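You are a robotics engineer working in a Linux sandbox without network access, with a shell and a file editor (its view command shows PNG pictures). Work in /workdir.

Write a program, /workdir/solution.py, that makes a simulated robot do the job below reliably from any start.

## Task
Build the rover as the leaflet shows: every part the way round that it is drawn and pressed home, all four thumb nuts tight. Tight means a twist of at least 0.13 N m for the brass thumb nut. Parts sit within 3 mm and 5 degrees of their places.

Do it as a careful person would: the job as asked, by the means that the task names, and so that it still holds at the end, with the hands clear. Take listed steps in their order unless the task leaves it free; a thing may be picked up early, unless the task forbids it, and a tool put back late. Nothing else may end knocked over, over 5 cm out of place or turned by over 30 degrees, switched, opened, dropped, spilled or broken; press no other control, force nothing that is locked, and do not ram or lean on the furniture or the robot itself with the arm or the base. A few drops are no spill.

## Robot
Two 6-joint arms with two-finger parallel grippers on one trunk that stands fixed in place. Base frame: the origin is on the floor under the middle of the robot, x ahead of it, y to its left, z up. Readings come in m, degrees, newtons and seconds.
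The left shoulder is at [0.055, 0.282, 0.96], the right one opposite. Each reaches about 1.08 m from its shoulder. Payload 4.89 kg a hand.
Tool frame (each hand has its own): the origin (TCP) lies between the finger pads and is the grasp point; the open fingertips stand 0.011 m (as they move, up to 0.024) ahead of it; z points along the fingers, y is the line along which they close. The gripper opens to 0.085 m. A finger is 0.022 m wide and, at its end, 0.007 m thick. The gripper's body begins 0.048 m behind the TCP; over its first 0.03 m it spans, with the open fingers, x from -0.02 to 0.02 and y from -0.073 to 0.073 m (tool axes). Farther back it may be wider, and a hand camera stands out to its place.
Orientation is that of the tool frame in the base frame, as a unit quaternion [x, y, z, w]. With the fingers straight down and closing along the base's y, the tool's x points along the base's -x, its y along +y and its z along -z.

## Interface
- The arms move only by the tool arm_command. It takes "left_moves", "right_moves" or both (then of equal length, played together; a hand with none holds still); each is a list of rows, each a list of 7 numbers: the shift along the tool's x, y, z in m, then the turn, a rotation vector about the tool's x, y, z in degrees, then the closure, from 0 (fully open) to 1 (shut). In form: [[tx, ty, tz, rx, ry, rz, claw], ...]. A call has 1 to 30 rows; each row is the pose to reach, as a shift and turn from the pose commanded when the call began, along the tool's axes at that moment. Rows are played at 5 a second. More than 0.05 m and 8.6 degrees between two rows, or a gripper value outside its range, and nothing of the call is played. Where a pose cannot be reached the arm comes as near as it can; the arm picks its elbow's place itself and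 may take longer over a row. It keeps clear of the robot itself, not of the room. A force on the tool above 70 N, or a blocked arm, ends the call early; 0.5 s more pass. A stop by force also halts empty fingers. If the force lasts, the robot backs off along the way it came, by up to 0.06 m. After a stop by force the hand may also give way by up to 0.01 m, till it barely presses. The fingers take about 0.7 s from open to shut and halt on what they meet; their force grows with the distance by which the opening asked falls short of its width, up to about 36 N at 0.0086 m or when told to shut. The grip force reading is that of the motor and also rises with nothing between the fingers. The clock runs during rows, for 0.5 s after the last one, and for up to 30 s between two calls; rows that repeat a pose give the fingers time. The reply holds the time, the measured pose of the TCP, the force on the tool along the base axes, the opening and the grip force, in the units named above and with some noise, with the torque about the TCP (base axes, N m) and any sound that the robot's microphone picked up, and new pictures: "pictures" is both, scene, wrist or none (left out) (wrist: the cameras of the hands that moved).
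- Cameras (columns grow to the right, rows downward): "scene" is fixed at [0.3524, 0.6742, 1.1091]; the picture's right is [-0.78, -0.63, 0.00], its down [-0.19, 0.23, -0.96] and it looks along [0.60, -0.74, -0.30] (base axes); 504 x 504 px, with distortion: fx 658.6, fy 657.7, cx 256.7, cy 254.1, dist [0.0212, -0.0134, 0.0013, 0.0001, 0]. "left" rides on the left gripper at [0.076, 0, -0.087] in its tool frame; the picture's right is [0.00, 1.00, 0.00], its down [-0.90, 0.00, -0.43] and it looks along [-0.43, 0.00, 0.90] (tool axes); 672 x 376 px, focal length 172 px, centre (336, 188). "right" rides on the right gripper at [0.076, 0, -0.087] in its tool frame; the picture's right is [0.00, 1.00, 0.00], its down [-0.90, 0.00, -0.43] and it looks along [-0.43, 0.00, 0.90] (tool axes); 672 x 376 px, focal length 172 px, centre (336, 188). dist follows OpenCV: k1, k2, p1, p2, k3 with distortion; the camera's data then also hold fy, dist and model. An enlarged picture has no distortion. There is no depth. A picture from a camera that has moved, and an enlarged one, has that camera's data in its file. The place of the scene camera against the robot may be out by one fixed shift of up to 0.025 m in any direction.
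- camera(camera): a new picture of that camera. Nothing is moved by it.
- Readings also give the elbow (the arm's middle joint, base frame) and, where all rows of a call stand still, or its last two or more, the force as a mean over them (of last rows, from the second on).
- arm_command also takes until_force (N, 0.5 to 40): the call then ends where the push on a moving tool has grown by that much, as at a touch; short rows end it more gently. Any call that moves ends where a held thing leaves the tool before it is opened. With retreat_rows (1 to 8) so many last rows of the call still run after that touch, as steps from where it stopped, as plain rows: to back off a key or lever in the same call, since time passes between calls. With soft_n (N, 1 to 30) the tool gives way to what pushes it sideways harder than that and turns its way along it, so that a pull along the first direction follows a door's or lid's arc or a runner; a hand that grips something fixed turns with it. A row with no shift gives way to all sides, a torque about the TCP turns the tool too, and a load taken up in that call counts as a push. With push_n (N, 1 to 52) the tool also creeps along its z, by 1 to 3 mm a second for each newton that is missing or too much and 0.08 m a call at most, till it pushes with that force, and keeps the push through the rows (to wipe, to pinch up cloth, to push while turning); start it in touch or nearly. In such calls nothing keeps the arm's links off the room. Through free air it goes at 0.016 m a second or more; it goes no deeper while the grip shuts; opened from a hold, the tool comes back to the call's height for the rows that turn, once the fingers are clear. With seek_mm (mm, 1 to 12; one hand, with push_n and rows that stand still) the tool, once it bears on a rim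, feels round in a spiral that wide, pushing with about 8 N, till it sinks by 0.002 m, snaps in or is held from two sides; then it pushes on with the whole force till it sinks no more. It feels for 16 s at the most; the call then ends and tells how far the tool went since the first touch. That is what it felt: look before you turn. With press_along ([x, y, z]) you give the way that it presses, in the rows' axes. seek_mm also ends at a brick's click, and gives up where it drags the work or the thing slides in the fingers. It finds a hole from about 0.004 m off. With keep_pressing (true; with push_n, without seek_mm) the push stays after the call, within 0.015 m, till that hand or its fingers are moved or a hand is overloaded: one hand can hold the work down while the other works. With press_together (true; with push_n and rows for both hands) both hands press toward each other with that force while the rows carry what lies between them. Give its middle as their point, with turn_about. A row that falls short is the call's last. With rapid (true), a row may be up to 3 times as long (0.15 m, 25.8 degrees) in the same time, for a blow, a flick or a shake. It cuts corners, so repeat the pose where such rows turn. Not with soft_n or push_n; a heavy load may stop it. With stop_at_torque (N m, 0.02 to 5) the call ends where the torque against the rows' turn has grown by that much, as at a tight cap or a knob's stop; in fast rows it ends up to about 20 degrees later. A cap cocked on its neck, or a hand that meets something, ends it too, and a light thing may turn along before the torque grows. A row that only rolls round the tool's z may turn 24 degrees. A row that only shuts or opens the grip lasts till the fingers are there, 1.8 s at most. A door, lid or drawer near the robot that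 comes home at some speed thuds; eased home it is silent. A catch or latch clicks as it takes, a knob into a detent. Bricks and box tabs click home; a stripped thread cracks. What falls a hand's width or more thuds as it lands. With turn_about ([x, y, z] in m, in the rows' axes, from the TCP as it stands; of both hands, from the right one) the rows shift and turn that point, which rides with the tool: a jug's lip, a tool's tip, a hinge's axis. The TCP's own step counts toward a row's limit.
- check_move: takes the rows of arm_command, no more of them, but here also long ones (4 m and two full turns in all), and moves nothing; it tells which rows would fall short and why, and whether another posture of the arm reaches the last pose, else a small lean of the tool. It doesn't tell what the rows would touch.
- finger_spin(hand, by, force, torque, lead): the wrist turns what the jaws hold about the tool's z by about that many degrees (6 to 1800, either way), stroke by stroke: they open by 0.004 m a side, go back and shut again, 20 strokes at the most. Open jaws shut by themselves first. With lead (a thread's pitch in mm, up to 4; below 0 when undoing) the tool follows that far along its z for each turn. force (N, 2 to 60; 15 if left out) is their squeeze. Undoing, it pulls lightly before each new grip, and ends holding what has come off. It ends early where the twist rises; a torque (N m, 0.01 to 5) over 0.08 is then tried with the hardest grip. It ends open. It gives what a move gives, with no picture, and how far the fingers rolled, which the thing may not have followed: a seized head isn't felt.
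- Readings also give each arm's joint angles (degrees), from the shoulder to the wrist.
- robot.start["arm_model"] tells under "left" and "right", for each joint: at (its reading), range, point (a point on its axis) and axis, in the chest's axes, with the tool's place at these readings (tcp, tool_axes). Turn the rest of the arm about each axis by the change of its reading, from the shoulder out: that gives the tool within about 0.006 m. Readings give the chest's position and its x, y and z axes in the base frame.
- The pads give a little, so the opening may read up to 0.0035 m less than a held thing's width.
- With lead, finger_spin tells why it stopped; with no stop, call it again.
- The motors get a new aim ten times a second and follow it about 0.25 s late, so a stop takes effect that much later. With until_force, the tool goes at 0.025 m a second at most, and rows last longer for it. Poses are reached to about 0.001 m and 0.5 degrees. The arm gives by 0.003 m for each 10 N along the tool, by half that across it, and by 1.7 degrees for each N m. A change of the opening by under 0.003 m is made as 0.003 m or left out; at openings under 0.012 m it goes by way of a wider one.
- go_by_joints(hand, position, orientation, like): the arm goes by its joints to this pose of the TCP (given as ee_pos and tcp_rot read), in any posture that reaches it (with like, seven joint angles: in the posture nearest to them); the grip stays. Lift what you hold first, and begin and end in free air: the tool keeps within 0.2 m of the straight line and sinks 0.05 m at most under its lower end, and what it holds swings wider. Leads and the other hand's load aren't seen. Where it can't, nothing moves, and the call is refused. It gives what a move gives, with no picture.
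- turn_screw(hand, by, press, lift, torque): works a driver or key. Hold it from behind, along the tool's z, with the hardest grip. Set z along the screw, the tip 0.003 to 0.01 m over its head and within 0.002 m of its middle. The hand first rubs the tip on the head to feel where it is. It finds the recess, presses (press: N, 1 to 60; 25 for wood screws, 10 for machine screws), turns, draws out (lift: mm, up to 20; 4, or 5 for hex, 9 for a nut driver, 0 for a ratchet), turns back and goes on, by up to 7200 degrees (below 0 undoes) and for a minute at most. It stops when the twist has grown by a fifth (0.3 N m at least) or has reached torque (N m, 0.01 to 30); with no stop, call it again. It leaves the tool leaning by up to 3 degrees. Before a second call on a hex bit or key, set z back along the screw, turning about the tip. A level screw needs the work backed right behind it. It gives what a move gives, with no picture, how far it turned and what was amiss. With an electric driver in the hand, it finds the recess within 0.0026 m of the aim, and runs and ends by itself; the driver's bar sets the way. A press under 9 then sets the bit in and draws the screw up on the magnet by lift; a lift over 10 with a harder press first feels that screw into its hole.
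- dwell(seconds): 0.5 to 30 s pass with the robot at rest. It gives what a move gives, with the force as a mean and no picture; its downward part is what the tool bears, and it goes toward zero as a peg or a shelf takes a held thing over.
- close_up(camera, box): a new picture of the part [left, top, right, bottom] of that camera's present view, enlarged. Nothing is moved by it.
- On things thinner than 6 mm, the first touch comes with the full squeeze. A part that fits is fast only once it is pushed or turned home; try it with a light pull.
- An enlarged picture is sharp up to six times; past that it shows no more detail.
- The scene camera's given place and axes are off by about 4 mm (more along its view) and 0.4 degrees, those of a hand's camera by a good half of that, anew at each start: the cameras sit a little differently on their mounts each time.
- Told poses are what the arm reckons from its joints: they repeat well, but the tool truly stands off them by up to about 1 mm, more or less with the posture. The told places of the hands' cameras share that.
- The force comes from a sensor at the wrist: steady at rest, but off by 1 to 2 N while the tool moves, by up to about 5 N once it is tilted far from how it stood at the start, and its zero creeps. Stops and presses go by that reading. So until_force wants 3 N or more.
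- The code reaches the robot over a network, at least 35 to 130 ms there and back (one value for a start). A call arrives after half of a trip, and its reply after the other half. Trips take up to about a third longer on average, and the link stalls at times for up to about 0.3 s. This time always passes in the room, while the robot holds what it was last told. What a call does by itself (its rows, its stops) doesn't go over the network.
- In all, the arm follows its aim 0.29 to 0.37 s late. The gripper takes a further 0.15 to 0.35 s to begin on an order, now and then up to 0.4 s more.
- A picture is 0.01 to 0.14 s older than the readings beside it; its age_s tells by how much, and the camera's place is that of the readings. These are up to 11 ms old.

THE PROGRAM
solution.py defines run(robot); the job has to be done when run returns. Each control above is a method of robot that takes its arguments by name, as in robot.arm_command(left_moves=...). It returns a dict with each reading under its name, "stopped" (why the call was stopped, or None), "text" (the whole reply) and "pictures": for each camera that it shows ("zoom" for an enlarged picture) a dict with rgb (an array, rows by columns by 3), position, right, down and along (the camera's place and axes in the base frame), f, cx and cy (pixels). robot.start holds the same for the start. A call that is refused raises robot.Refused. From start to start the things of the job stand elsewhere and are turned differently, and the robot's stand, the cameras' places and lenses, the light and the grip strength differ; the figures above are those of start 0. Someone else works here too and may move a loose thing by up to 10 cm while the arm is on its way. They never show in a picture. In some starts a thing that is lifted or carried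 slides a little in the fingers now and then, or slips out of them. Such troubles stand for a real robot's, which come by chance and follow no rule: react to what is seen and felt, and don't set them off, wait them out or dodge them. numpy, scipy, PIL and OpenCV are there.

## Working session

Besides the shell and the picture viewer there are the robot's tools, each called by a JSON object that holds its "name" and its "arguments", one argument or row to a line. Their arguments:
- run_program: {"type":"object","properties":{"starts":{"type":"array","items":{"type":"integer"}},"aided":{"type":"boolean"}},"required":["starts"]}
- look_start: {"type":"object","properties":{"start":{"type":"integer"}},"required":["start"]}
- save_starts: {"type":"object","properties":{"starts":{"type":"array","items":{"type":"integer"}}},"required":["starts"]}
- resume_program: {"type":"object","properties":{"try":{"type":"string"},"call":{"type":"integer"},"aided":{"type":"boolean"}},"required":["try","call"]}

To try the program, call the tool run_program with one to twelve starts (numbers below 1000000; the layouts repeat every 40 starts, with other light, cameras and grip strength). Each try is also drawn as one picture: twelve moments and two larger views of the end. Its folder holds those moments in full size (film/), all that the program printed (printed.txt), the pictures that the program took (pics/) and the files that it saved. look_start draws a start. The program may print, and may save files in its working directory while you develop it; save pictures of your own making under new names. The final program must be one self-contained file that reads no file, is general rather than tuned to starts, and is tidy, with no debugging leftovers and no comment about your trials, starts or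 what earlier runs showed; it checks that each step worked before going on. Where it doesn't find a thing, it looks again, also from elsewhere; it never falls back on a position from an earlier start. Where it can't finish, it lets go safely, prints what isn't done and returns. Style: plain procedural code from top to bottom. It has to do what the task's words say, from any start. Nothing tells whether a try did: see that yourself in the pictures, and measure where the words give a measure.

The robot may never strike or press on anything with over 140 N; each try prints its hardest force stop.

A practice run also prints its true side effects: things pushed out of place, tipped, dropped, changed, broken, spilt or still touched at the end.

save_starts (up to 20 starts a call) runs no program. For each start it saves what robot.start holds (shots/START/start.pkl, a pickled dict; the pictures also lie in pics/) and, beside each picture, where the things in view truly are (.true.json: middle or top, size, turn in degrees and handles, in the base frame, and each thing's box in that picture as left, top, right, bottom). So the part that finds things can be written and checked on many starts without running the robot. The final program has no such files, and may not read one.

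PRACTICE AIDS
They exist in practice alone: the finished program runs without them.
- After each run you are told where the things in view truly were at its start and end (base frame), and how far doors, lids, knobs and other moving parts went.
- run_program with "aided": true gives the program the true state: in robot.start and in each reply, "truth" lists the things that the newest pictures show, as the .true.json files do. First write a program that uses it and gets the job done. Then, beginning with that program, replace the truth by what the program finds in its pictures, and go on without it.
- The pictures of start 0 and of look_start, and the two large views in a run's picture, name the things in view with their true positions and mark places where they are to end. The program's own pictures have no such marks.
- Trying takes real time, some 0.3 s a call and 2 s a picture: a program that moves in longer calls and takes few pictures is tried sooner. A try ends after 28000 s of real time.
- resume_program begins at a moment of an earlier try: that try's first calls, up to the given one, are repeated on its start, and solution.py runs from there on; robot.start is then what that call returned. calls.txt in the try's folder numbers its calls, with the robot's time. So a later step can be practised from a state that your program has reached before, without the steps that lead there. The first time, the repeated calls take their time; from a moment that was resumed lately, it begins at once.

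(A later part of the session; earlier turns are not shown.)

```bash
cd /workdir && cat src/h_survey.py src/j_job.py
```

```text
# ---------------------------------------------------------------- keeping track of the things

BUILT = []  # kind and seat of each part that is in the rover


def of_kind(kind):
    return [thing for thing in THINGS if thing["kind"] == kind]


def rover():
    return of_kind("chassis")[0]


def centre(thing):
    return apply(thing["pose"], middle_of(thing["kind"]))


def besides(thing):
    return [other for other in THINGS if other is not thing]


def built_in():
    return [{"kind": kind, "pose": rover()["pose"] @ seat} for kind, seat in BUILT]


def still_loose(kind):
    return COUNT[kind] - [built for built, _ in BUILT].count(kind)


def behind(pictures, things):
    """The pictures, with these things counted among what may hide others."""
    return [{**picture, "blockers": picture["blockers"] + [(SHAPES[t["kind"]], t["pose"]) for t in things]} for picture in pictures]


def neighbours(thing):
    """The things near enough to hide some of a thing."""
    near = [t for t in besides(thing) if norm(centre(t) - centre(thing)) < size_of(t["kind"]) + size_of(thing["kind"]) + 0.02]
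    return [t for t in near if t["kind"] != "leaflet"]


def find_fixtures():
    """Finds the trays, the leaflet and the chassis from high up."""
    area = np.array([0.78, 0, 0.75]), np.array([0.3, 0.5])
    for x, y in ((0.7, 0.2), (0.62, 0.16), (0.74, 0.25)):
        travel(**{hand: placed(tool_down(0, 15), [x, y * SIDE[hand], 1.12]) for hand in HANDS})
        pictures = [picture_of(hand, [112, 0, 560, 251]) for hand in HANDS]
        for hand, picture in zip(HANDS, pictures):
            gains = balance(picture)
            GAINS[hand] += gains
            picture["rgb"] = balanced(picture["rgb"], gains)
        found = discover("tan tray", pictures, area, [], 1)
        if found:
            found.append(find_leaflet(found[0]["pose"], pictures))
            NOW["leaflet"] = ground_of(found[1:])
            for kind in ("white tray", "chassis"):
                found += discover(kind, pictures, area, found, 1)
        if len(found) == 4:
            THINGS[:] = found
            BENCH.update({"middle": (found[0]["pose"] + found[2]["pose"])[:3, 3] / 2, "half width": 0.6})
            return
    raise Trouble("the trays and the chassis were not found")


def calibrate_camera(hand):
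    """Finds how a camera sits on its mount, from views of the chassis all round."""
    pictures = views_of(hand, centre(rover()), 0.1, 3, 0.22)
    rover()["pose"] = settle_on("chassis", rover()["pose"], pictures[:1])["pose"]
    calibrate(hand, rover(), pictures)
    scores = [agreement(SHAPES["chassis"], rover()["pose"], [picture]) for picture in pictures]
    note("calibrated", hand, ps(CORRECTION[hand]), ps(rover()["pose"]), np.round(scores, 2))  #D
    if min(scores) < max(SURE["chassis"], 0.5 * max(scores)):
        CORRECTION[hand] = np.eye(4)
        raise Trouble("the chassis was not where it had been")


def station(hand, point, yaw):
    """A pose that has the camera as near over a point as the arm can."""
    for back in np.arange(0, 0.3, 0.005):
        pose = tool_down(yaw, min(12, 240 * back))
        pose = placed(pose, point - back * X - apply(pose, MOUNT[:3, 3]))
        if aloft(hand, [pose])[0] and posture(hand, pose)["stretch"] < 0.8:
            break
    return pose


def take_stock(offset=0.0):
    """Looks over the whole bench; keeps the things that are still in their places and finds the others anew."""
    CLAW.update(left=0.0, right=0.0)
    middle, pictures = BENCH["middle"], []
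    for y in (-0.15, 0, 0.15):
        spots = {hand: np.array([middle[0] + offset, middle[1] + y + SIDE[hand] * (0.25 + abs(offset) / 2), 1.07]) for hand in HANDS}
        travel(**{hand: station(hand, spots[hand], -90 * SIDE[hand]) for hand in HANDS})
        pictures += [panorama(hand) for hand in HANDS]
    area = middle + 0.015 * Z, np.array([0.22, 0.48]) + abs(offset)
    earlier = [thing for thing in THINGS if thing["kind"] not in LEVEL]
    THINGS[:] = [thing for thing in THINGS if thing["kind"] in LEVEL]
    for thing in THINGS:
        if "tray" in thing["kind"]:
            thing["pose"] = fit(SHAPES[thing["kind"]], thing["pose"], showing(pictures, centre(thing)), (8, 5, 3, 1.5), FLAT)
    found = [settle_on("chassis", rover()["pose"], pictures), *discover("chassis", pictures, area, [], 1)]
    rover()["pose"] = max(found, key=lambda thing: thing["score"])["pose"]
    keep("stock", "chassis", pictures, rover()["pose"], earlier=earlier)  #D
    note("rover in stock", ps(rover()["pose"]), np.round([thing["score"] for thing in found], 2))  #D
    for thing in earlier:
        again = settle_on(thing["kind"], thing["pose"], pictures, THINGS)
        if again["score"] > 1.1 * SURE[thing["kind"]] and not any(overlap(again, other) for other in THINGS + built_in()):
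            THINGS.append(again)
    for kind in LOOKS:
        if kind not in LEVEL and still_loose(kind) > len(of_kind(kind)):
            THINGS.extend(discover(kind, pictures, area, THINGS + built_in(), still_loose(kind) - len(of_kind(kind))))
    note("stock", *["%s %.0f" % (t["kind"][:3], 100 * t["score"]) for t in THINGS])  #D


def search(kind):
    """Looks closely for a part that may lie any way up: where it left the fingers, and on the rover."""
    for point in (NOW.get("lost at", BENCH["middle"]), centre(rover())):
        if not of_kind(kind):
            pictures = behind(views_of(nearer_hand(point), point, 0.11, 3, 0.24), [rover()])
            THINGS.extend(discover(kind, pictures, (point, 0.12), THINGS + built_in(), 1, tumbled=True))
            keep("search", kind, pictures, THINGS[-1]["pose"])  #D
    if not of_kind(kind):
        raise Trouble(f"the {kind} was not found")


def nearer_hand(point):
    return "left" if point[1] > 0 else "right"


def levelled(thing, pictures):
    """The thing, set exactly level if it is nearly so and the pictures allow it."""
    solids, pose = SHAPES[thing["kind"]], thing["pose"]
    up = max((sign * axis for axis in pose[:3, :3].T for sign in (-1, 1)), key=lambda axis: axis[2])
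    level = fit(solids, placed(swing(up, Z) @ pose, pose[:3, 3]), pictures, (1.5, 1), (5, 5, 5, 0.001, 0.001, 5))
    suits = angle(up, Z) < 9 and agreement(solids, level, pictures) > 0.96 * thing["score"]
    return level if suits else pose


def examine(thing):
    """Looks at a thing from two sides and puts its pose right."""
    kind, point, known = thing["kind"], centre(thing), besides(thing) + built_in()
    views = views_of(nearer_hand(point), point, size_of(kind) + 0.025, 2, max(0.2, 2.2 * size_of(kind)))
    pictures = behind(views, neighbours(thing))
    found = [settle_on(kind, thing["pose"], pictures, known)]
    if kind in ("nut", "bumper") or found[0]["score"] < 2 * SURE[kind]:
        found += discover(kind, pictures, (point, 0.03), known, 1)
    if kind not in LEVEL and max(candidate["score"] for candidate in found) < 1.7 * SURE[kind]:
        found += discover(kind, pictures, (point, 0.04), known, 1, tumbled=True)
    best = max(found, key=lambda candidate: candidate["score"])
    note("examine", kind, ps(thing["pose"]), "->", ps(levelled(best, pictures)), np.round([f["score"] for f in found], 2))  #D
    keep("examine", kind, pictures, best["pose"])  #D
    if best["score"] < SURE[kind]:
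        THINGS[:] = THINGS if kind in LEVEL else besides(thing)
        raise Trouble(f"the {kind} is not where it was")
    thing.update(pose=levelled(best, pictures), score=best["score"])
    for other in neighbours(thing):
        if other is not rover():
            spread = (2, 2, 0.001, 0.001, 0.001, 0.5) if other["kind"] in LEVEL else (1.5, 1.5, 1.5, 1, 1, 1)
            other["pose"] = fit(SHAPES[other["kind"]], other["pose"], behind(views, [thing]), (3, 2, 1), spread)


# ---------------------------------------------------------------- the job

TRIES = 7


def add_to_rover(kind, seat):
    BUILT.append((kind, seat))
    SHAPES["chassis"] = chassis_shape() + [solid for kind, seat in BUILT for solid in moved(SHAPES[kind], seat)]
    corners_of.cache_clear()
    if kind == "deck":
        LOOKS["chassis"] = ("teal", (0, -8, 48), 55, [Z])


def get_bearings(failures):
    THINGS.clear()
    find_fixtures()
    for hand in HANDS:
        calibrate_camera(hand)
    take_stock()


def place_chassis(failures):
    """Sets the chassis where there is room to build."""
    chassis = rover()
    examine(chassis)
    sites, costs = building_sites(chassis, THINGS)
    move = next_move(chassis, sites, THINGS, costs, failures)
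    if not move:
        raise Trouble("there is no room to build")
    note("site", costs[:3], ps(move["to"]), move["cost"])  #D
    if abs(move["to"] - chassis["pose"]).max() > 1e-6:
        pick(chassis, move)
        put_down(move["hand"], move["to"])


def lies_in(thing, seat, depth):
    """Whether a part is in a seat already, if not yet home."""
    offs = [inv(rover()["pose"] @ seat) @ twin for twin in twins(thing["kind"], thing["pose"])]
    return any(norm(off[:2, 3]) < 3 * MM and abs(off[2, 3]) < min(depth + 1, 7) * MM and norm(rotvec(off)) < 12 for off in offs)


def taken_seat(kind, seats, depth):
    """The seat, if any, in which an attempt has left a part."""
    point = centre(rover())
    pictures = views_of(nearer_hand(point), point, 0.1, 2, 0.24)
    rover()["pose"] = settle_on("chassis", rover()["pose"], pictures)["pose"]
    for seat in seats:
        guesses = [rover()["pose"] @ seat @ shift(0, 0, out * MM) for out in (0, 4)]
        best = max((settle_on(kind, guess, behind(pictures, [rover()])) for guess in guesses), key=lambda thing: thing["score"])
        note("in seat?", kind, ps(inv(guesses[0]) @ best["pose"]), "%.2f" % best["score"])  #D
        keep("seat", kind, pictures, best["pose"])  #D
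        if best["score"] > 1.2 * SURE[kind] and lies_in(best, seat, depth):
            THINGS[:] = [thing for thing in THINGS if thing["kind"] != kind or norm(centre(thing) - centre(best)) > 0.01]
            return seat
    return None


def add_part(failures, kind, seats, depth):
    """Builds one more part of a kind into the rover, putting it down to take it anew where that is needed."""
    seats = [seat for seat in seats if not any(np.array_equal(seat, taken) for _, taken in BUILT)]
    SOUNDS.clear()
    seat = taken_seat(kind, seats, depth) if failures else None
    if seat is not None:
        secure(nearer_hand(centre(rover())), kind, seat)
        return add_to_rover(kind, seat)
    search(kind)
    thing = of_kind(kind)[failures % len(of_kind(kind))]
    for _ in range(4):
        examine(thing)
        goals = [(seat, twin) for seat in seats for twin in twins(kind, rover()["pose"] @ seat)]
        move = next_move(thing, [goal for _, goal in goals], THINGS, variety=failures)
        if not move:
            break
        note("plan", move["hand"], "%.1f" % move["cost"], move["goal"], "tilts", [round(angle((move[k] @ move["grasp"])[:3, 2], -Z)) for k in ("from", "to")], ps(move["grasp"]))  #D
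        pick(thing, move)
        if move["goal"] is not None:
            seat = goals[move["goal"]][0]
            mark("held", hand=move["hand"], goal=inv(rover()["pose"]) @ move["to"], seat=seat, depth=depth)  #D
            fit_part(move["hand"], inv(rover()["pose"]) @ move["to"], seat, depth)
            return add_to_rover(kind, seat)
        put_down(move["hand"], move["to"])
        thing = THINGS[-1]
    raise Trouble(f"there is no way to bring the {kind} to its seat")


def empty_hands():
    for hand in HANDS:
        if HELD[hand]:
            set_aside(hand)


def persist(step, *arguments):
    """Does a step; after a mishap, lays down what is held, looks over the bench and does the step again."""
    for failures in range(TRIES):
        try:
            empty_hands()
            if failures and step is not get_bearings:
                take_stock((0, 0, 0, 0.08, -0.08)[failures % 5])
            return step(failures, *arguments)
        except Trouble as trouble:
            print("Mishap:", trouble)
            note("TROUBLE", trouble)  #D
            mark("trouble")  #D
    raise Trouble(f"it went wrong {TRIES} times")


def run(robot):
    NOW.update(robot.start, robot=robot, leaflet=ground_of([]))
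    NOW["leaflet"] = ground_of(of_kind("leaflet"))  #D
    try:
        if not THINGS:  #D
            persist(get_bearings)  #D
            mark("stock")  #D
        if not BUILT and not rover().get("placed"):  #D
            persist(place_chassis)  #D
            rover()["placed"] = True  #D
            mark("chassis")  #D
        for kind, seats, depth in STEPS:
            while still_loose(kind):
                persist(add_part, kind, seats, depth)
                mark(kind)  #D
        print("The rover is built.")
    except Trouble as trouble:
        print(f"Stopped, as {trouble}. Not built in:", ", ".join(kind for kind, _, _ in STEPS if still_loose(kind)))
    try:
        empty_hands()
        travel()
    except Trouble as trouble:
        print("The hands are not clear:", trouble)
```

```bash
cd /workdir && cat src/i_handling.py; cat dev/wrap.py dev/build.py dev/p2.py
```

```text
# ---------------------------------------------------------------- picking up and putting down

HOVER = 0.035
PITCH, TIGHT, STROKE = 0.8, 0.19, 165  # the nuts' lead (mm) and torque (N m), and the wrist's roll either way (degrees)


def way_out(pose):
    """The most upward direction in which the fingers slide off what they hold."""
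    return unit(Z - pose[:3, 1] * pose[2, 1])


def raised(pose, height=HOVER):
    return shift(*height * way_out(pose)) @ pose


def loose_width(pose, width, things):
    """How wide the fingers can stand round a width at a pose, among things."""
    ground = ground_of(things)
    return min(85, width + 2 * next((gap for gap in (7, 4.5) if crowding(ground, pose[None], width, gap)[0] < 4), 2.5))


def pick(thing, move):
    """Takes a thing as planned, after a last look from just above it."""
    hand, kind, grasp, width = move["hand"], thing["kind"], move["grasp"], move["width"]
    loose = loose_width(move["from"] @ grasp, width, THINGS)
    CLAW[hand] = closure(loose)
    travel(**{hand: raised(move["from"] @ grasp)})
    pictures = behind([snap(hand, centre(thing), size_of(kind) + 0.01)], neighbours(thing))
    pose = fit(SHAPES[kind], move["from"], pictures, (2.5, 1.5, 1), (1.5, 1.5, 0.4, 0.1, 0.1, 1))
    score = agreement(SHAPES[kind], pose, pictures)
    note("pick", kind, hand, "width", width, loose, "last look", ps(shift(*(pose - move["from"])[:3, 3])), "%.2f" % score)  #D
    keep("pick", kind, pictures, pose)  #D
    if score < 0.7 * SURE[kind]:
        raise Trouble(f"the {kind} is not where it was")
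    goal = pose @ grasp
    feel_along(hand, [raised(goal, 0.022), goal], 6)
    if norm((tool(hand) - goal)[:3, 3]) < 2.5 * MM:
        grip(hand, 0)
    off = inv(tool(hand)) @ goal
    note("gripped", ps(off), opening(hand))  #D
    if not (CLAW[hand] == 1 and -3.5 < opening(hand) - width < 2.5):
        grip(hand, max(loose, min(opening(hand) + 4, 85)))
        glide(hand, raised(tool(hand)))
        raise Trouble(f"the fingers missed the {kind}")
    THINGS[:] = THINGS if kind == "chassis" else besides(thing)
    in_hand = shift(off[0, 3], 0, off[2, 3]) @ turn(Y, rotvec(off)[1]) @ inv(grasp)
    HELD[hand] = {"kind": kind, "pose": in_hand, "expected": in_hand, "width": opening(hand), "from": pose}
    glide(hand, shift(0, 0, HOVER) @ tool(hand), 0.012)


def held_pose(hand):
    return tool(hand) @ HELD[hand]["pose"]


def check_hold(hand, others=()):
    """Looks how the part sits in the fingers, and whether it has slid in them."""
    load, grasp = HELD[hand], tool(hand)
    kind = load["kind"]
    solids = [{**solid, "colour": solid["colour"].replace("white", "steel")} for solid in SHAPES[kind]]  # the hand shades it
    pictures = behind([snap(hand, apply(held_pose(hand), middle_of(kind)), 0.8 * size_of(kind) + 0.008)], others)
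    pose = fit(solids, grasp @ load["expected"], pictures, (3, 2, 1.2, 0.7), (0.5, 1.5, 0.2, 0.4, 0.8, 0.4), grasp)
    score = agreement(solids, pose, pictures)
    starts = [shift(0, 0, drop) @ grasp @ turn(Y, tip) @ load["expected"] for drop in (0, -0.004, -0.008) for tip in (0, -12, 12)]
    slid = [fit(solids, start, pictures, (5, 3, 1.5, 1), (4, 1.5, 4, 0.4, 12, 0.4), grasp) for start in starts]
    slid_score, slid_pose = max(((agreement(solids, other, pictures), other) for other in slid), key=lambda entry: entry[0])
    note("hold", kind, ps(hand_change(grasp, pose, load)), "%.2f" % score, "slid", ps(hand_change(grasp, slid_pose, load)), "%.2f" % slid_score)  #D
    keep("hold", kind, pictures, pose, prior=grasp @ load["expected"], slid=slid_pose, tool=grasp)  #D
    has_slid = slid_score > 1.1 * score + 0.02
    if has_slid:
        pose, score, load["expected"] = slid_pose, slid_score, inv(grasp) @ slid_pose
    if score < 0.7 * SURE[kind]:
        raise Trouble(f"the {kind} has turned in the fingers")
    load["pose"] = inv(grasp) @ pose
    return has_slid


def release(hand):
    """Opens the fingers and lifts them off; returns the thing as it was left."""
    thing = {"kind": HELD[hand]["kind"], "pose": held_pose(hand), "score": 1.0}
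    HELD[hand] = None
    others = besides(rover()) if thing["kind"] == "chassis" else THINGS
    grip(hand, loose_width(tool(hand), round(opening(hand)), others + [thing]))
    glide(hand, raised(tool(hand), 0.045), 0.012)
    return thing


def lower(hand, goal):
    """Lowers the held part onto a place and leaves it there."""
    target = goal @ inv(HELD[hand]["pose"])
    feel_along(hand, [raised(target, height) for height in (0.018, 0.003, 0.0015, 0, -0.0015)], 8)
    note("put down", ps(shift(*(held_pose(hand) - goal)[:3, 3])))  #D
    thing = release(hand)
    if thing["kind"] == "chassis":
        rover().update(thing)
    else:
        THINGS.append(thing)


def put_down(hand, goal):
    travel(**{hand: raised(goal @ inv(HELD[hand]["pose"]), 0.025)})
    check_hold(hand)
    lower(hand, goal)


def set_aside(hand):
    """Lays the held part down, the way up that it is, wherever there is room."""
    load, ground = HELD[hand], ground_of(THINGS)
    goals = np.array(way_stations(load["kind"], THINGS, ground, [held_pose(hand)]) + [load["from"]])
    tools = goals @ inv(load["pose"])
    costs = strain(ground, hand, tools) + np.minimum(crowding(ground, tools, round(load["width"])), 10)
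    best = np.argmin(np.minimum(costs, 100) + norm(goals[:, :3, 3] - load["from"][:3, 3]) * 3)
    travel(**{hand: raised(tools[best], 0.04)})
    lower(hand, goals[best])


# ---------------------------------------------------------------- fitting parts into the rover


def find_rover(hand, seat, others=()):
    """Puts the rover's pose right by a look at one of its seats from where the hand is."""
    others = [{"kind": HELD[hand]["kind"], "pose": held_pose(hand)}] if HELD[hand] else others
    last = placed(rover()["pose"], [*rover()["pose"][:2, 3], TABLE])
    pictures = behind([snap(hand, apply(last, seat[:3, 3]), 0.06)], others)
    found = []
    for x, y in ((0, 0), (3, 0), (-3, 0), (0, 4), (0, -4), (9, 0), (-9, 0), (15, 0), (-15, 0)):
        if len(found) < 3 or max(score for score, _ in found) < 0.45:
            pose = fit(SHAPES["chassis"], last @ shift(x * MM, y * MM), pictures, (6, 3, 1.5, 1), (5, 5, 0.4, 0.15, 0.15, 3))
            found.append((agreement(SHAPES["chassis"], pose, pictures), pose))
    score, pose = max(found, key=lambda entry: entry[0])
    note("rover", ps(pose), "%.2f" % score)  #D
    keep("rover", "chassis", pictures, pose, prior=rover()["pose"], others=list(others))  #D
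    if score < 0.2:
        raise Trouble("the rover is not where it was")
    rover()["pose"] = placed(turn(Z, heading(pose[:3, 0])), pose[:3, 3])


def short_of(hand, goal, seat):
    """Where the held part is from its goal, along the seat's axes in mm."""
    return (rover()["pose"] @ seat)[:3, :3].T @ (held_pose(hand) - rover()["pose"] @ goal)[:3, 3] / MM


def press(hand, way, force, rows=6, **options):
    """Pushes against a direction with a force."""
    return act(hand, [STILL] * rows, push_n=force, press_along=(-way @ tool(hand)[:3, :3]).tolist(), **options)


def line_up(hand, goal, seat, gap):
    """The tool's pose that has the held part so far out of its seat."""
    return rover()["pose"] @ shift(*gap * seat[:3, 2]) @ goal @ inv(HELD[hand]["pose"])


def aim(hand, goal, seat):
    """Looks at the held part and at its seat, and sees that the hand can still bring them together."""
    slid = check_hold(hand, [rover()])
    find_rover(hand, seat)
    ground, last = ground_of(THINGS), line_up(hand, goal, seat, 0.003)[None]
    if slid and strain(ground, hand, last, 1.0)[0] + crowding(ground, last, round(HELD[hand]["width"]), 0)[0] == np.inf:
        raise Trouble(f"the {HELD[hand]['kind']} cannot be put in as it is held")


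def bring_to(hand, goal, seat, gap):
    """Carries the held part to a gap before its seat, looking at the rover before it comes near."""
    top = apply(rover()["pose"], corners_of("chassis"))[:, 2].max()
    low = line_up(hand, goal, seat, gap)
    height = max(0.005, top + 0.008 - foot(HELD[hand]["kind"], low @ HELD[hand]["pose"]))
    travel(**{hand: shift(0, 0, height) @ low})
    aim(hand, goal, seat)
    low = line_up(hand, goal, seat, gap)
    over = placed(low, [*low[:2, 3], tool(hand)[2, 3]])
    play({hand: sweep(hand, tool(hand), over, 0.01, 3) + sweep(hand, over, low, 0.015)})
    if height > 0.015 or angle(over[:3, 2], tool(hand)[:3, 2]) > 3:
        aim(hand, goal, seat)
    note("lined up", short_of(hand, goal, seat))  #D


def slide_in(hand, goal, seat, depth):
    """Feels the held part into its seat, as far as it goes lightly."""
    kind, gap = HELD[hand]["kind"], (depth + 5) * MM
    bring_to(hand, goal, seat, gap)
    for _ in range(2):
        way = (rover()["pose"] @ seat)[:3, 2]
        feel_along(hand, [line_up(hand, goal, seat, out) for out in np.linspace(gap - 0.002, max(-0.5 * MM, gap - 0.016), 5)], 12)
        if kind == "wheel":
            find_rover(hand, seat)
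        note("went in", short_of(hand, goal, seat), NOW[hand + "_wrist_force"])  #D
        if short_of(hand, goal, seat)[2] > depth - 2.5 and kind != "wheel":
            press(hand, way, 10, seek_mm=3)
            note("sought", short_of(hand, goal, seat), NOW[hand + "_wrist_force"])  #D
        left = short_of(hand, goal, seat)[2]
        if left <= depth - 2.5:
            if left > 5 and kind != "wheel":
                feel_along(hand, [shift(*-way * (left + 0.5) * MM) @ tool(hand)], 12)
            return way
        glide(hand, line_up(hand, goal, seat, gap))
        aim(hand, goal, seat)
    raise Trouble(f"the {kind} did not go in")


def easiest(poses, width):
    """The hand and the pose, among these in the rover's frame, that are the least awkward."""
    tools, ground = rover()["pose"] @ np.array(poses), ground_of(THINGS)
    room = crowding(ground, shift(0, 0, 0.006) @ tools, width, 0)
    costs = [strain(ground, hand, tools) + np.minimum(room, 20) + norm((tool(hand) - tools[0])[:3, 3]) * 3 for hand in HANDS]
    rolls = [abs(posture(hand, tools)["roll"] - roll(hand)) / 200 for hand in HANDS]
    hand, index = np.unravel_index(np.argmin(np.add(costs, rolls)), (2, len(poses)))
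    note("easiest", HANDS[hand], room[index], costs[hand][index])  #D
    return HANDS[hand], poses[index]


def fingertips_at(points):
    """Tool poses in the rover's frame that put the fingertips on one point or two (mm), and their opening."""
    first, last = np.array(points[0], float), np.array(points[-1], float)
    width = max(0, round(norm(first - last) - 7))
    poses = [swing(Y, first - last) @ tool_down(yaw) for yaw in (0, 180)] if width else [tool_down(yaw) for yaw in range(0, 360, 30)]
    return [shift(*(first + last) / 2 * MM) @ pose @ shift(0, 0, -fingertip(width) * MM) for pose in poses], width


def press_and_ease(hand, way, force):
    press(hand, way, force, 8)
    note("pressed at", ps(inv(rover()["pose"]) @ tool(hand)))  #D
    press(hand, way, 2, 4)


def push_home(points):
    """Presses on the rover with the fingertips; a second point keeps it from tipping."""
    poses, width = fingertips_at(points)
    hand, pose = easiest(poses, width)
    pose = rover()["pose"] @ pose
    CLAW[hand] = closure(width)
    travel(**{hand: shift(0, 0, 0.015) @ pose})
    feel_along(hand, [shift(0, 0, 0.003) @ pose], 8)
    press(hand, Z, 52 if width else 45, 10)
    note("pushed", ps(placed(tool(hand) @ inv(pose), (tool(hand) - pose)[:3, 3])))  #D
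    glide(hand, shift(0, 0, 0.06) @ tool(hand))
    return hand


def pinch_home(seat):
    """Squeezes a wheel onto its motor, with one finger on the hub and one behind the motor."""
    side = np.sign(seat[0, 3])
    poses = np.array([shift(side * 0.056, -0.006, (24.5 + fingertip(45)) * MM) @ tool_down(yaw) for yaw in (-90, 90)])
    hand, pose = easiest(poses, 56)
    CLAW[hand] = closure(57)
    travel(**{hand: shift(0, 0, 0.045) @ rover()["pose"] @ pose})
    find_rover(hand, seat)
    feel_along(hand, [shift(0, 0, height) @ rover()["pose"] @ pose for height in (0.036, 0)], 8)
    note("pinch at", ps(inv(rover()["pose"] @ pose) @ tool(hand)))  #D
    if norm((tool(hand) - rover()["pose"] @ pose)[:3, 3]) < 4 * MM:
        grip(hand, 0)
    note("pinched", opening(hand), NOW[hand + "_gripper_force"])  #D
    grip(hand, 57)
    glide(hand, shift(0, 0, 0.05) @ tool(hand), 0.012)
    return hand


def spin(hand, width, to, about=STILL, **options):
    """Sets the fingers to a width, then rolls the wrist to an angle about a nut's axis, following the thread."""
    CLAW[hand], axis = closure(width), about[:3, 2]
    angles = np.linspace(0, to - roll(hand), int(abs(to - roll(hand)) / 24) + 2)
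    steps = [[*(axis * PITCH * MM * a / 360).tolist(), *(axis * a).tolist(), CLAW[hand]] for a in angles]
    return ask("arm_command", pictures="none", rapid=True, turn_about=about[:3, 3].tolist(), **{hand + "_moves": steps}, **options)


def wound_back(hand, pose):
    """The turn about the vertical after which a tool at a pose has a full stroke before it."""
    return turn(Z, posture(hand, pose)["roll"] + STROKE)


def screw_on(hand, goal, seat):
    """Sets the held nut on its post and starts it on the thread."""
    goal = goal @ wound_back(hand, line_up(hand, goal, seat, 0))
    bring_to(hand, goal, seat, 0.01)
    feel_along(hand, [line_up(hand, goal, seat, out * MM) for out in (8, 6, 4, 2, 0.5)], 6)
    note("nut on", short_of(hand, goal, seat), NOW[hand + "_wrist_force"], ps(HELD[hand]["pose"]))  #D
    if short_of(hand, goal, seat)[2] > 7:
        raise Trouble("the nut did not go onto its post")
    spin(hand, 0, STROKE, HELD[hand]["pose"] @ DOWN, stop_at_torque=0.15)
    note("nut started", short_of(hand, goal, seat), NOW[hand + "_wrist_force"])  #D


def steadying(seat):
    """The hand that holds the rover down while a nut is turned, and its pose, well clear of the turning hand."""
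    ground, post = ground_of(THINGS), apply(rover()["pose"], seat[:3, 3])
    spots = apply(rover()["pose"], np.array([[x, y, 48] for x in (-26, 26) for y in (-48, 17)]) * MM)
    leans = [tool_down(yaw, lean, toward) for yaw in range(0, 360, 30) for lean in (20, 32, 44) for toward in range(0, 360, 30)]
    tools = np.array([placed(lean, spot) @ shift(0, 0, -fingertip(0) * MM) for spot in spots for lean in leans])
    points = (apply(tools, np.vstack(gripper_points(0, 0))[::3]) - post) / MM
    room = (norm(points[..., :2]) - np.interp(points[..., 2], [30, 45, 90, 100], [28, 50, 68, 102])).min(1)
    costs = np.where(room > 15, 100 / np.maximum(room, 1), np.inf) + (angle(tools[:, :3, 2], -Z) / 40) ** 2
    costs[costs < np.inf] += crowding(ground, shift(0, 0, 0.012) @ tools[costs < np.inf], 0, 0)
    turning = shift(*post + 0.028 * Z) @ DOWN
    totals = []
    for hand in HANDS:
        joints, others = posture(hand, tools)["joints"], posture(OTHER[hand], turning)["joints"]
        apart = SIDE[hand] * (joints[..., 1, None] - others[:, 1])
        both = strain(ground, hand, tools) + strain(ground, OTHER[hand], turning[None])
        totals.append(costs + both + np.maximum(0.2 - apart.min((1, 2)), 0) / 0.02)
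    hand, index = np.unravel_index(np.argmin(totals), np.shape(totals))
    note("steadying", HANDS[hand], "room %.0f" % room[index], "tilt %.0f" % angle(tools[index, :3, 2], -Z), np.min(totals, 1))  #D
    if totals[hand][index] == np.inf:
        raise Trouble("the rover cannot be held down")
    return HANDS[hand], tools[index]


def tighten(seat):
    """Turns a nut till it stops two strokes in a row, while the other hand holds the rover down."""
    helper, pose = steadying(seat)
    hand = OTHER[helper]
    CLAW.update({helper: 1.0, hand: closure(32)})
    travel(**{helper: shift(0, 0, 0.02) @ pose})
    feel_along(helper, [shift(0, 0, -0.002) @ pose], 5)
    press(helper, Z, 14, keep_pressing=True)
    note("holding", ps(placed(tool(helper) @ inv(pose), (tool(helper) - pose)[:3, 3])))  #D
    grasp = shift(0, 0, (fingertip(20) + 4.5) * MM) @ DOWN
    grasp = seat @ wound_back(hand, rover()["pose"] @ seat @ grasp) @ grasp
    travel(**{hand: shift(0, 0, 0.03) @ rover()["pose"] @ grasp, helper: None})
    find_rover(hand, seat, [{"kind": "nut", "pose": rover()["pose"] @ seat}])
    feel_along(hand, [shift(0, 0, height) @ rover()["pose"] @ grasp for height in (0.02, 0)], 6)
    note("at nut", ps(inv(rover()["pose"] @ grasp) @ tool(hand)))  #D
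    stops = 0
    for _ in range(11):
        begun = roll(hand)
        stops = stops + 1 if spin(hand, 0, min(begun + 70 if stops else STROKE, STROKE), stop_at_torque=TIGHT) else 0
        note("stroke", ps(tool(hand)), begun, roll(hand), NOW[hand + "_gripper_force"], NOW[helper + "_wrist_force"])  #D
        if stops == 2 or opening(hand) < 17:
            break
        spin(hand, 29, min(roll(hand), STROKE - 70) if stops else -STROKE)
    grip(hand, 30)
    glide(hand, shift(0, 0, 0.045) @ tool(hand), 0.012)
    glide(helper, shift(0, 0, 0.03) @ tool(helper), 0.012)
    travel(**{hand: None})
    if stops < 2:
        raise Trouble("the nut did not get tight")
    return hand


def check_seated(hand, kind, seat):
    """Looks whether a part sits in its seat."""
    find_rover(hand, seat, [{"kind": kind, "pose": rover()["pose"] @ seat}])
    home = rover()["pose"] @ seat
    pictures = behind([snap(hand, apply(home, middle_of(kind)), size_of(kind))], [rover()])
    pose = fit(SHAPES[kind], home, pictures, (3, 1.5, 1), (0.4, 0.4, 3, 2, 2, 0.5), home)
    score, off = agreement(SHAPES[kind], pose, pictures), inv(home) @ pose
    note("seated", ps(off), "%.2f" % score, SOUNDS)  #D
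    keep("seated", kind, pictures, pose, prior=home)  #D
    if SOUNDS[-1:] != ["snap"] and (score < 0.7 * SURE[kind] or off[2, 3] > 2.5 * MM):
        raise Trouble(f"the {kind} is not home")


# Where fingertips press a part home (mm, in the rover's frame).
PUSH_POINTS = {
    "battery": [(0, -26, 34)],
    "bumper": [(0, 72, 34), (0, -20, 34)],
    "red motor": [(36, -18, 39.5)],
    "blue motor": [(-36, -18, 39.5)],
    "board": [(0, -8, 61.5)],
    "sensor": [(0, 58, 78), (0, -34, 70.6)],
    "lamp": [(0, -72, 75.6)],
}


def secure(hand, kind, seat):
    """Presses a part that is in its seat home, till its catch is heard to take."""
    if kind == "nut":
        find_rover(hand, seat, [{"kind": kind, "pose": rover()["pose"] @ seat}])
        hand = tighten(seat)
    for _ in range(2):
        if SOUNDS[-1:] != ["snap"] and kind == "wheel":
            hand = pinch_home(seat)
        elif SOUNDS[-1:] != ["snap"] and kind in PUSH_POINTS and kind != "battery":
            hand = push_home(PUSH_POINTS[kind])
    check_seated(hand, kind, seat)


def fit_part(hand, goal, seat, depth):
    """Puts the held part into its seat."""
    kind = HELD[hand]["kind"]
    SOUNDS.clear()
    if kind == "nut":
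        screw_on(hand, goal, seat)
    else:
        way = slide_in(hand, goal, seat, depth)
        if kind in PUSH_POINTS and len(PUSH_POINTS[kind]) == 1:
            press_and_ease(hand, way, 35)
        note("pressed", short_of(hand, goal, seat), NOW[hand + "_wrist_force"])  #D
    release(hand)
    secure(hand, kind, seat)


# ================= development only
import time, pickle, base64, traceback, warnings
warnings.filterwarnings('ignore',message='Gimbal')
np.set_printoptions(suppress=True,precision=2,linewidth=200)
DEV={'calls':CALLS0,'pics':[],'keep':[],'log':open('log.txt','w'),'t0':time.time()}
def ps(T): return '%s %s'%(np.round(T[:3,3]*1e3,1),np.round(Rotation.from_matrix(T[:3,:3]).as_euler('ZXY',degrees=True),1))
def hand_change(g,pose,load):
    a=inv(g)@pose; return placed(a@inv(load['expected']),(a-load['expected'])[:3,3])
def note(*a):
    print('%4.0f c%d'%(NOW.get('t',0),DEV['calls']),*a,file=DEV['log'],flush=True)
def keep(tag,kind,pictures,pose,**kw):
    small=[{**{k:v for k,v in p.items() if k not in('rgb','blockers')},'jpg':cv2.imencode('.png',np.clip(p['rgb'],0,255).astype(np.uint8))[1],'open':round(opening(p['hand']))} for p in pictures]
    with open('keep.pkl','ab') as f: pickle.dump(dict(tag=tag,kind=kind,pictures=small,pose=pose,call=DEV['calls'],built=list(BUILT),things=[dict(t) for t in THINGS],held={h:dict(v) if v else None for h,v in HELD.items()},corr=dict(CORRECTION),**kw),f)
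def mark(name,**kw):
    if RESYNC:
        for h in HANDS:
            if norm((tool(h)-PARKING[h])[:3,3])>0.03 and name!='trouble': ask('go_by_joints',hand=h,position=list(NOW[h+'_ee_pos']),orientation=list(NOW[h+'_tcp_rot']),like=list(NOW[h+'_joint angles']))
    state=dict(things=THINGS,built=BUILT,claw=CLAW,held=HELD,gains=GAINS,corr=CORRECTION,extra=kw,bench=BENCH,lost=NOW.get('lost at'))
    pickle.dump(state,open('state_%d.pkl'%DEV['calls'],'wb')); note('=== MARK',name,'cpu %.0f real %.0f'%(time.process_time(),time.time()-DEV['t0']))
class Spy:
    def __init__(s,r): s.r=r; s.start=r.start; s.Refused=r.Refused
    def __getattr__(s,n):
        def call(**k):
            try: o=getattr(s.r,n)(**k)
            except Exception as e: note('REFUSED',n,e); raise
            DEV['calls']+=1
            if n not in('close_up','check_move','camera'):
                hs=[h for h in HANDS if h+'_moves' in k or k.get('hand')==h]
                extra=[l for l in o['text'].split('\n') if l and not l.startswith(('t:','left_','right_','chest','left joints','right joints'))]
                if n=='go_by_joints': return o
                if extra or o['stopped'] or n!='arm_command' or len(k)>len(hs)+1+('rapid' in k)+('turn_about' in k):
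                    print('%4.0f c%d   >'%(o['t'],DEV['calls']),n[:6].replace('arm_co',''),{a:(len(b) if 'moves' in a else np.round(b,2).tolist() if a=='press_along' else b) for a,b in k.items() if a not in('pictures','turn_about','press_along')},*['F%s T%s o%.1f'%(o[h+'_wrist_force'],o[h+'_torque'],o[h+'_opening']*1e3) for h in hs],re.sub(r'; the commanded pose[^|]*| \((left|right) hand\)|: the (force on the tool changed by as much as was|torque grew by the amount) asked','',' | '.join(extra)),file=DEV['log'],flush=True)
            return o
        return call
real_run=run
def run(robot):
    extra={}
    if STATE:
        s=pickle.loads(base64.b64decode(STATE)); THINGS[:]=s['things']; CLAW.update(s['claw']); HELD.update(s['held']); GAINS.update(s['gains']); CORRECTION.update(s['corr']); extra=s['extra']; BENCH.update(s['bench'])
        if s['lost'] is not None: NOW['lost at']=s['lost']
        for k,t in s['built']: add_to_rover(k,t)
    try:
        if 'experiment' in globals():
            NOW.update(robot.start,robot=Spy(robot),leaflet=ground_of(of_kind('leaflet'))); experiment(**extra)
        else: real_run(Spy(robot))
    except Exception:
        note(traceback.format_exc()); print(traceback.format_exc()[-300:])
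    note('END cpu %.0f real %.0f'%(time.process_time(),time.time()-DEV['t0']))
"""build.py final | dev [state.pkl [experiment.py]]"""
import sys,glob,base64,re
src=''.join(open(f).read() for f in sorted(glob.glob('/workdir/src/*.py')))
if sys.argv[1]=='final':
    src=''.join(l for l in src.splitlines(True) if not l.rstrip().endswith('#D'))
else:
    st=sys.argv[2] if len(sys.argv)>2 and sys.argv[2]!='-' else None
    src+='\nSTATE=%r\nCALLS0=%d\n'%(base64.b64encode(open(st,'rb').read()).decode() if st else '',int(re.search(r'state_(\d+)',st).group(1)) if st else 0)
    src+='RESYNC=%r\n'%(sys.argv[1]=='sync')+open('/workdir/dev/wrap.py').read()
    if len(sys.argv)>3: src+='\n'+open(sys.argv[3]).read()
compile(src,'solution.py','exec')
open('/workdir/solution.py','w').write(src)
from p1 import *
def world(i,upto):
    SHAPES['chassis']=list(BASE); corners_of.cache_clear()
    W=pickle.load(open(f'../tmp/w{i}.pkl','rb'))['things']; ch=[t for t in W if t['kind']=='chassis'][0]
    BENCH.update({'middle':np.mean([t['pose'][:3,3] for t in W if 'tray' in t['kind']],0),'half width':0.6})
    for t in W:
        if t['kind'] not in LEVEL and t['kind']!='deck':
            f=floor_at(W,t['pose'][:3,3]); d=f-foot(t['kind'],t['pose'])
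            if abs(d)<.004 or d>0: t['pose']=shift(0,0,d)@t['pose']
    if upto=='chassis': return W,ch
    G,c=building_sites(ch,W); m=next_move(ch,G,W,c)
    if m: ch['pose']=m['to']
    for kind,seats,_ in STEPS:
        if kind==upto: return W,ch,[t for t in W if t['kind']==kind][0],[p for st in seats for p in twins(kind,ch['pose']@st)]
        W[:]=[x for x in W if x['kind']!=kind]
        for s in seats: SHAPES['chassis']+=moved(SHAPES[kind],s)
        corners_of.cache_clear()
def diag(i,kind):
    W,ch,t,goals=world(i,kind); others=[o for o in W if o is not t]; g=ground_of(others); grasps,widths,poor=grasps_for(kind)
    tk=hold_costs(kind,twins(kind,t['pose']),g,45).min(0); lv=hold_costs(kind,goals,g,30).min(0)
    st=way_stations(kind,others,g,[swing(up,Z) for up in RESTS.get(kind,[Z])]); ho=hold_costs(kind,st,g,45)
    print(i,kind,'mid',BENCH['middle'][:2],ps(t['pose']),'rover',ps(ch['pose']),'take',(tk<np.inf).sum(1),'leave',(lv<np.inf).sum(1),'stations',len(st),'st->goal',((ho+lv)<np.inf).any((1,2)).sum(),'start->st',((ho+tk)<np.inf).any((1,2)).sum())
    return W,ch,t,goals
if __name__=='__main__':
    for i in sys.argv[2:]: diag(int(i),sys.argv[1])
```

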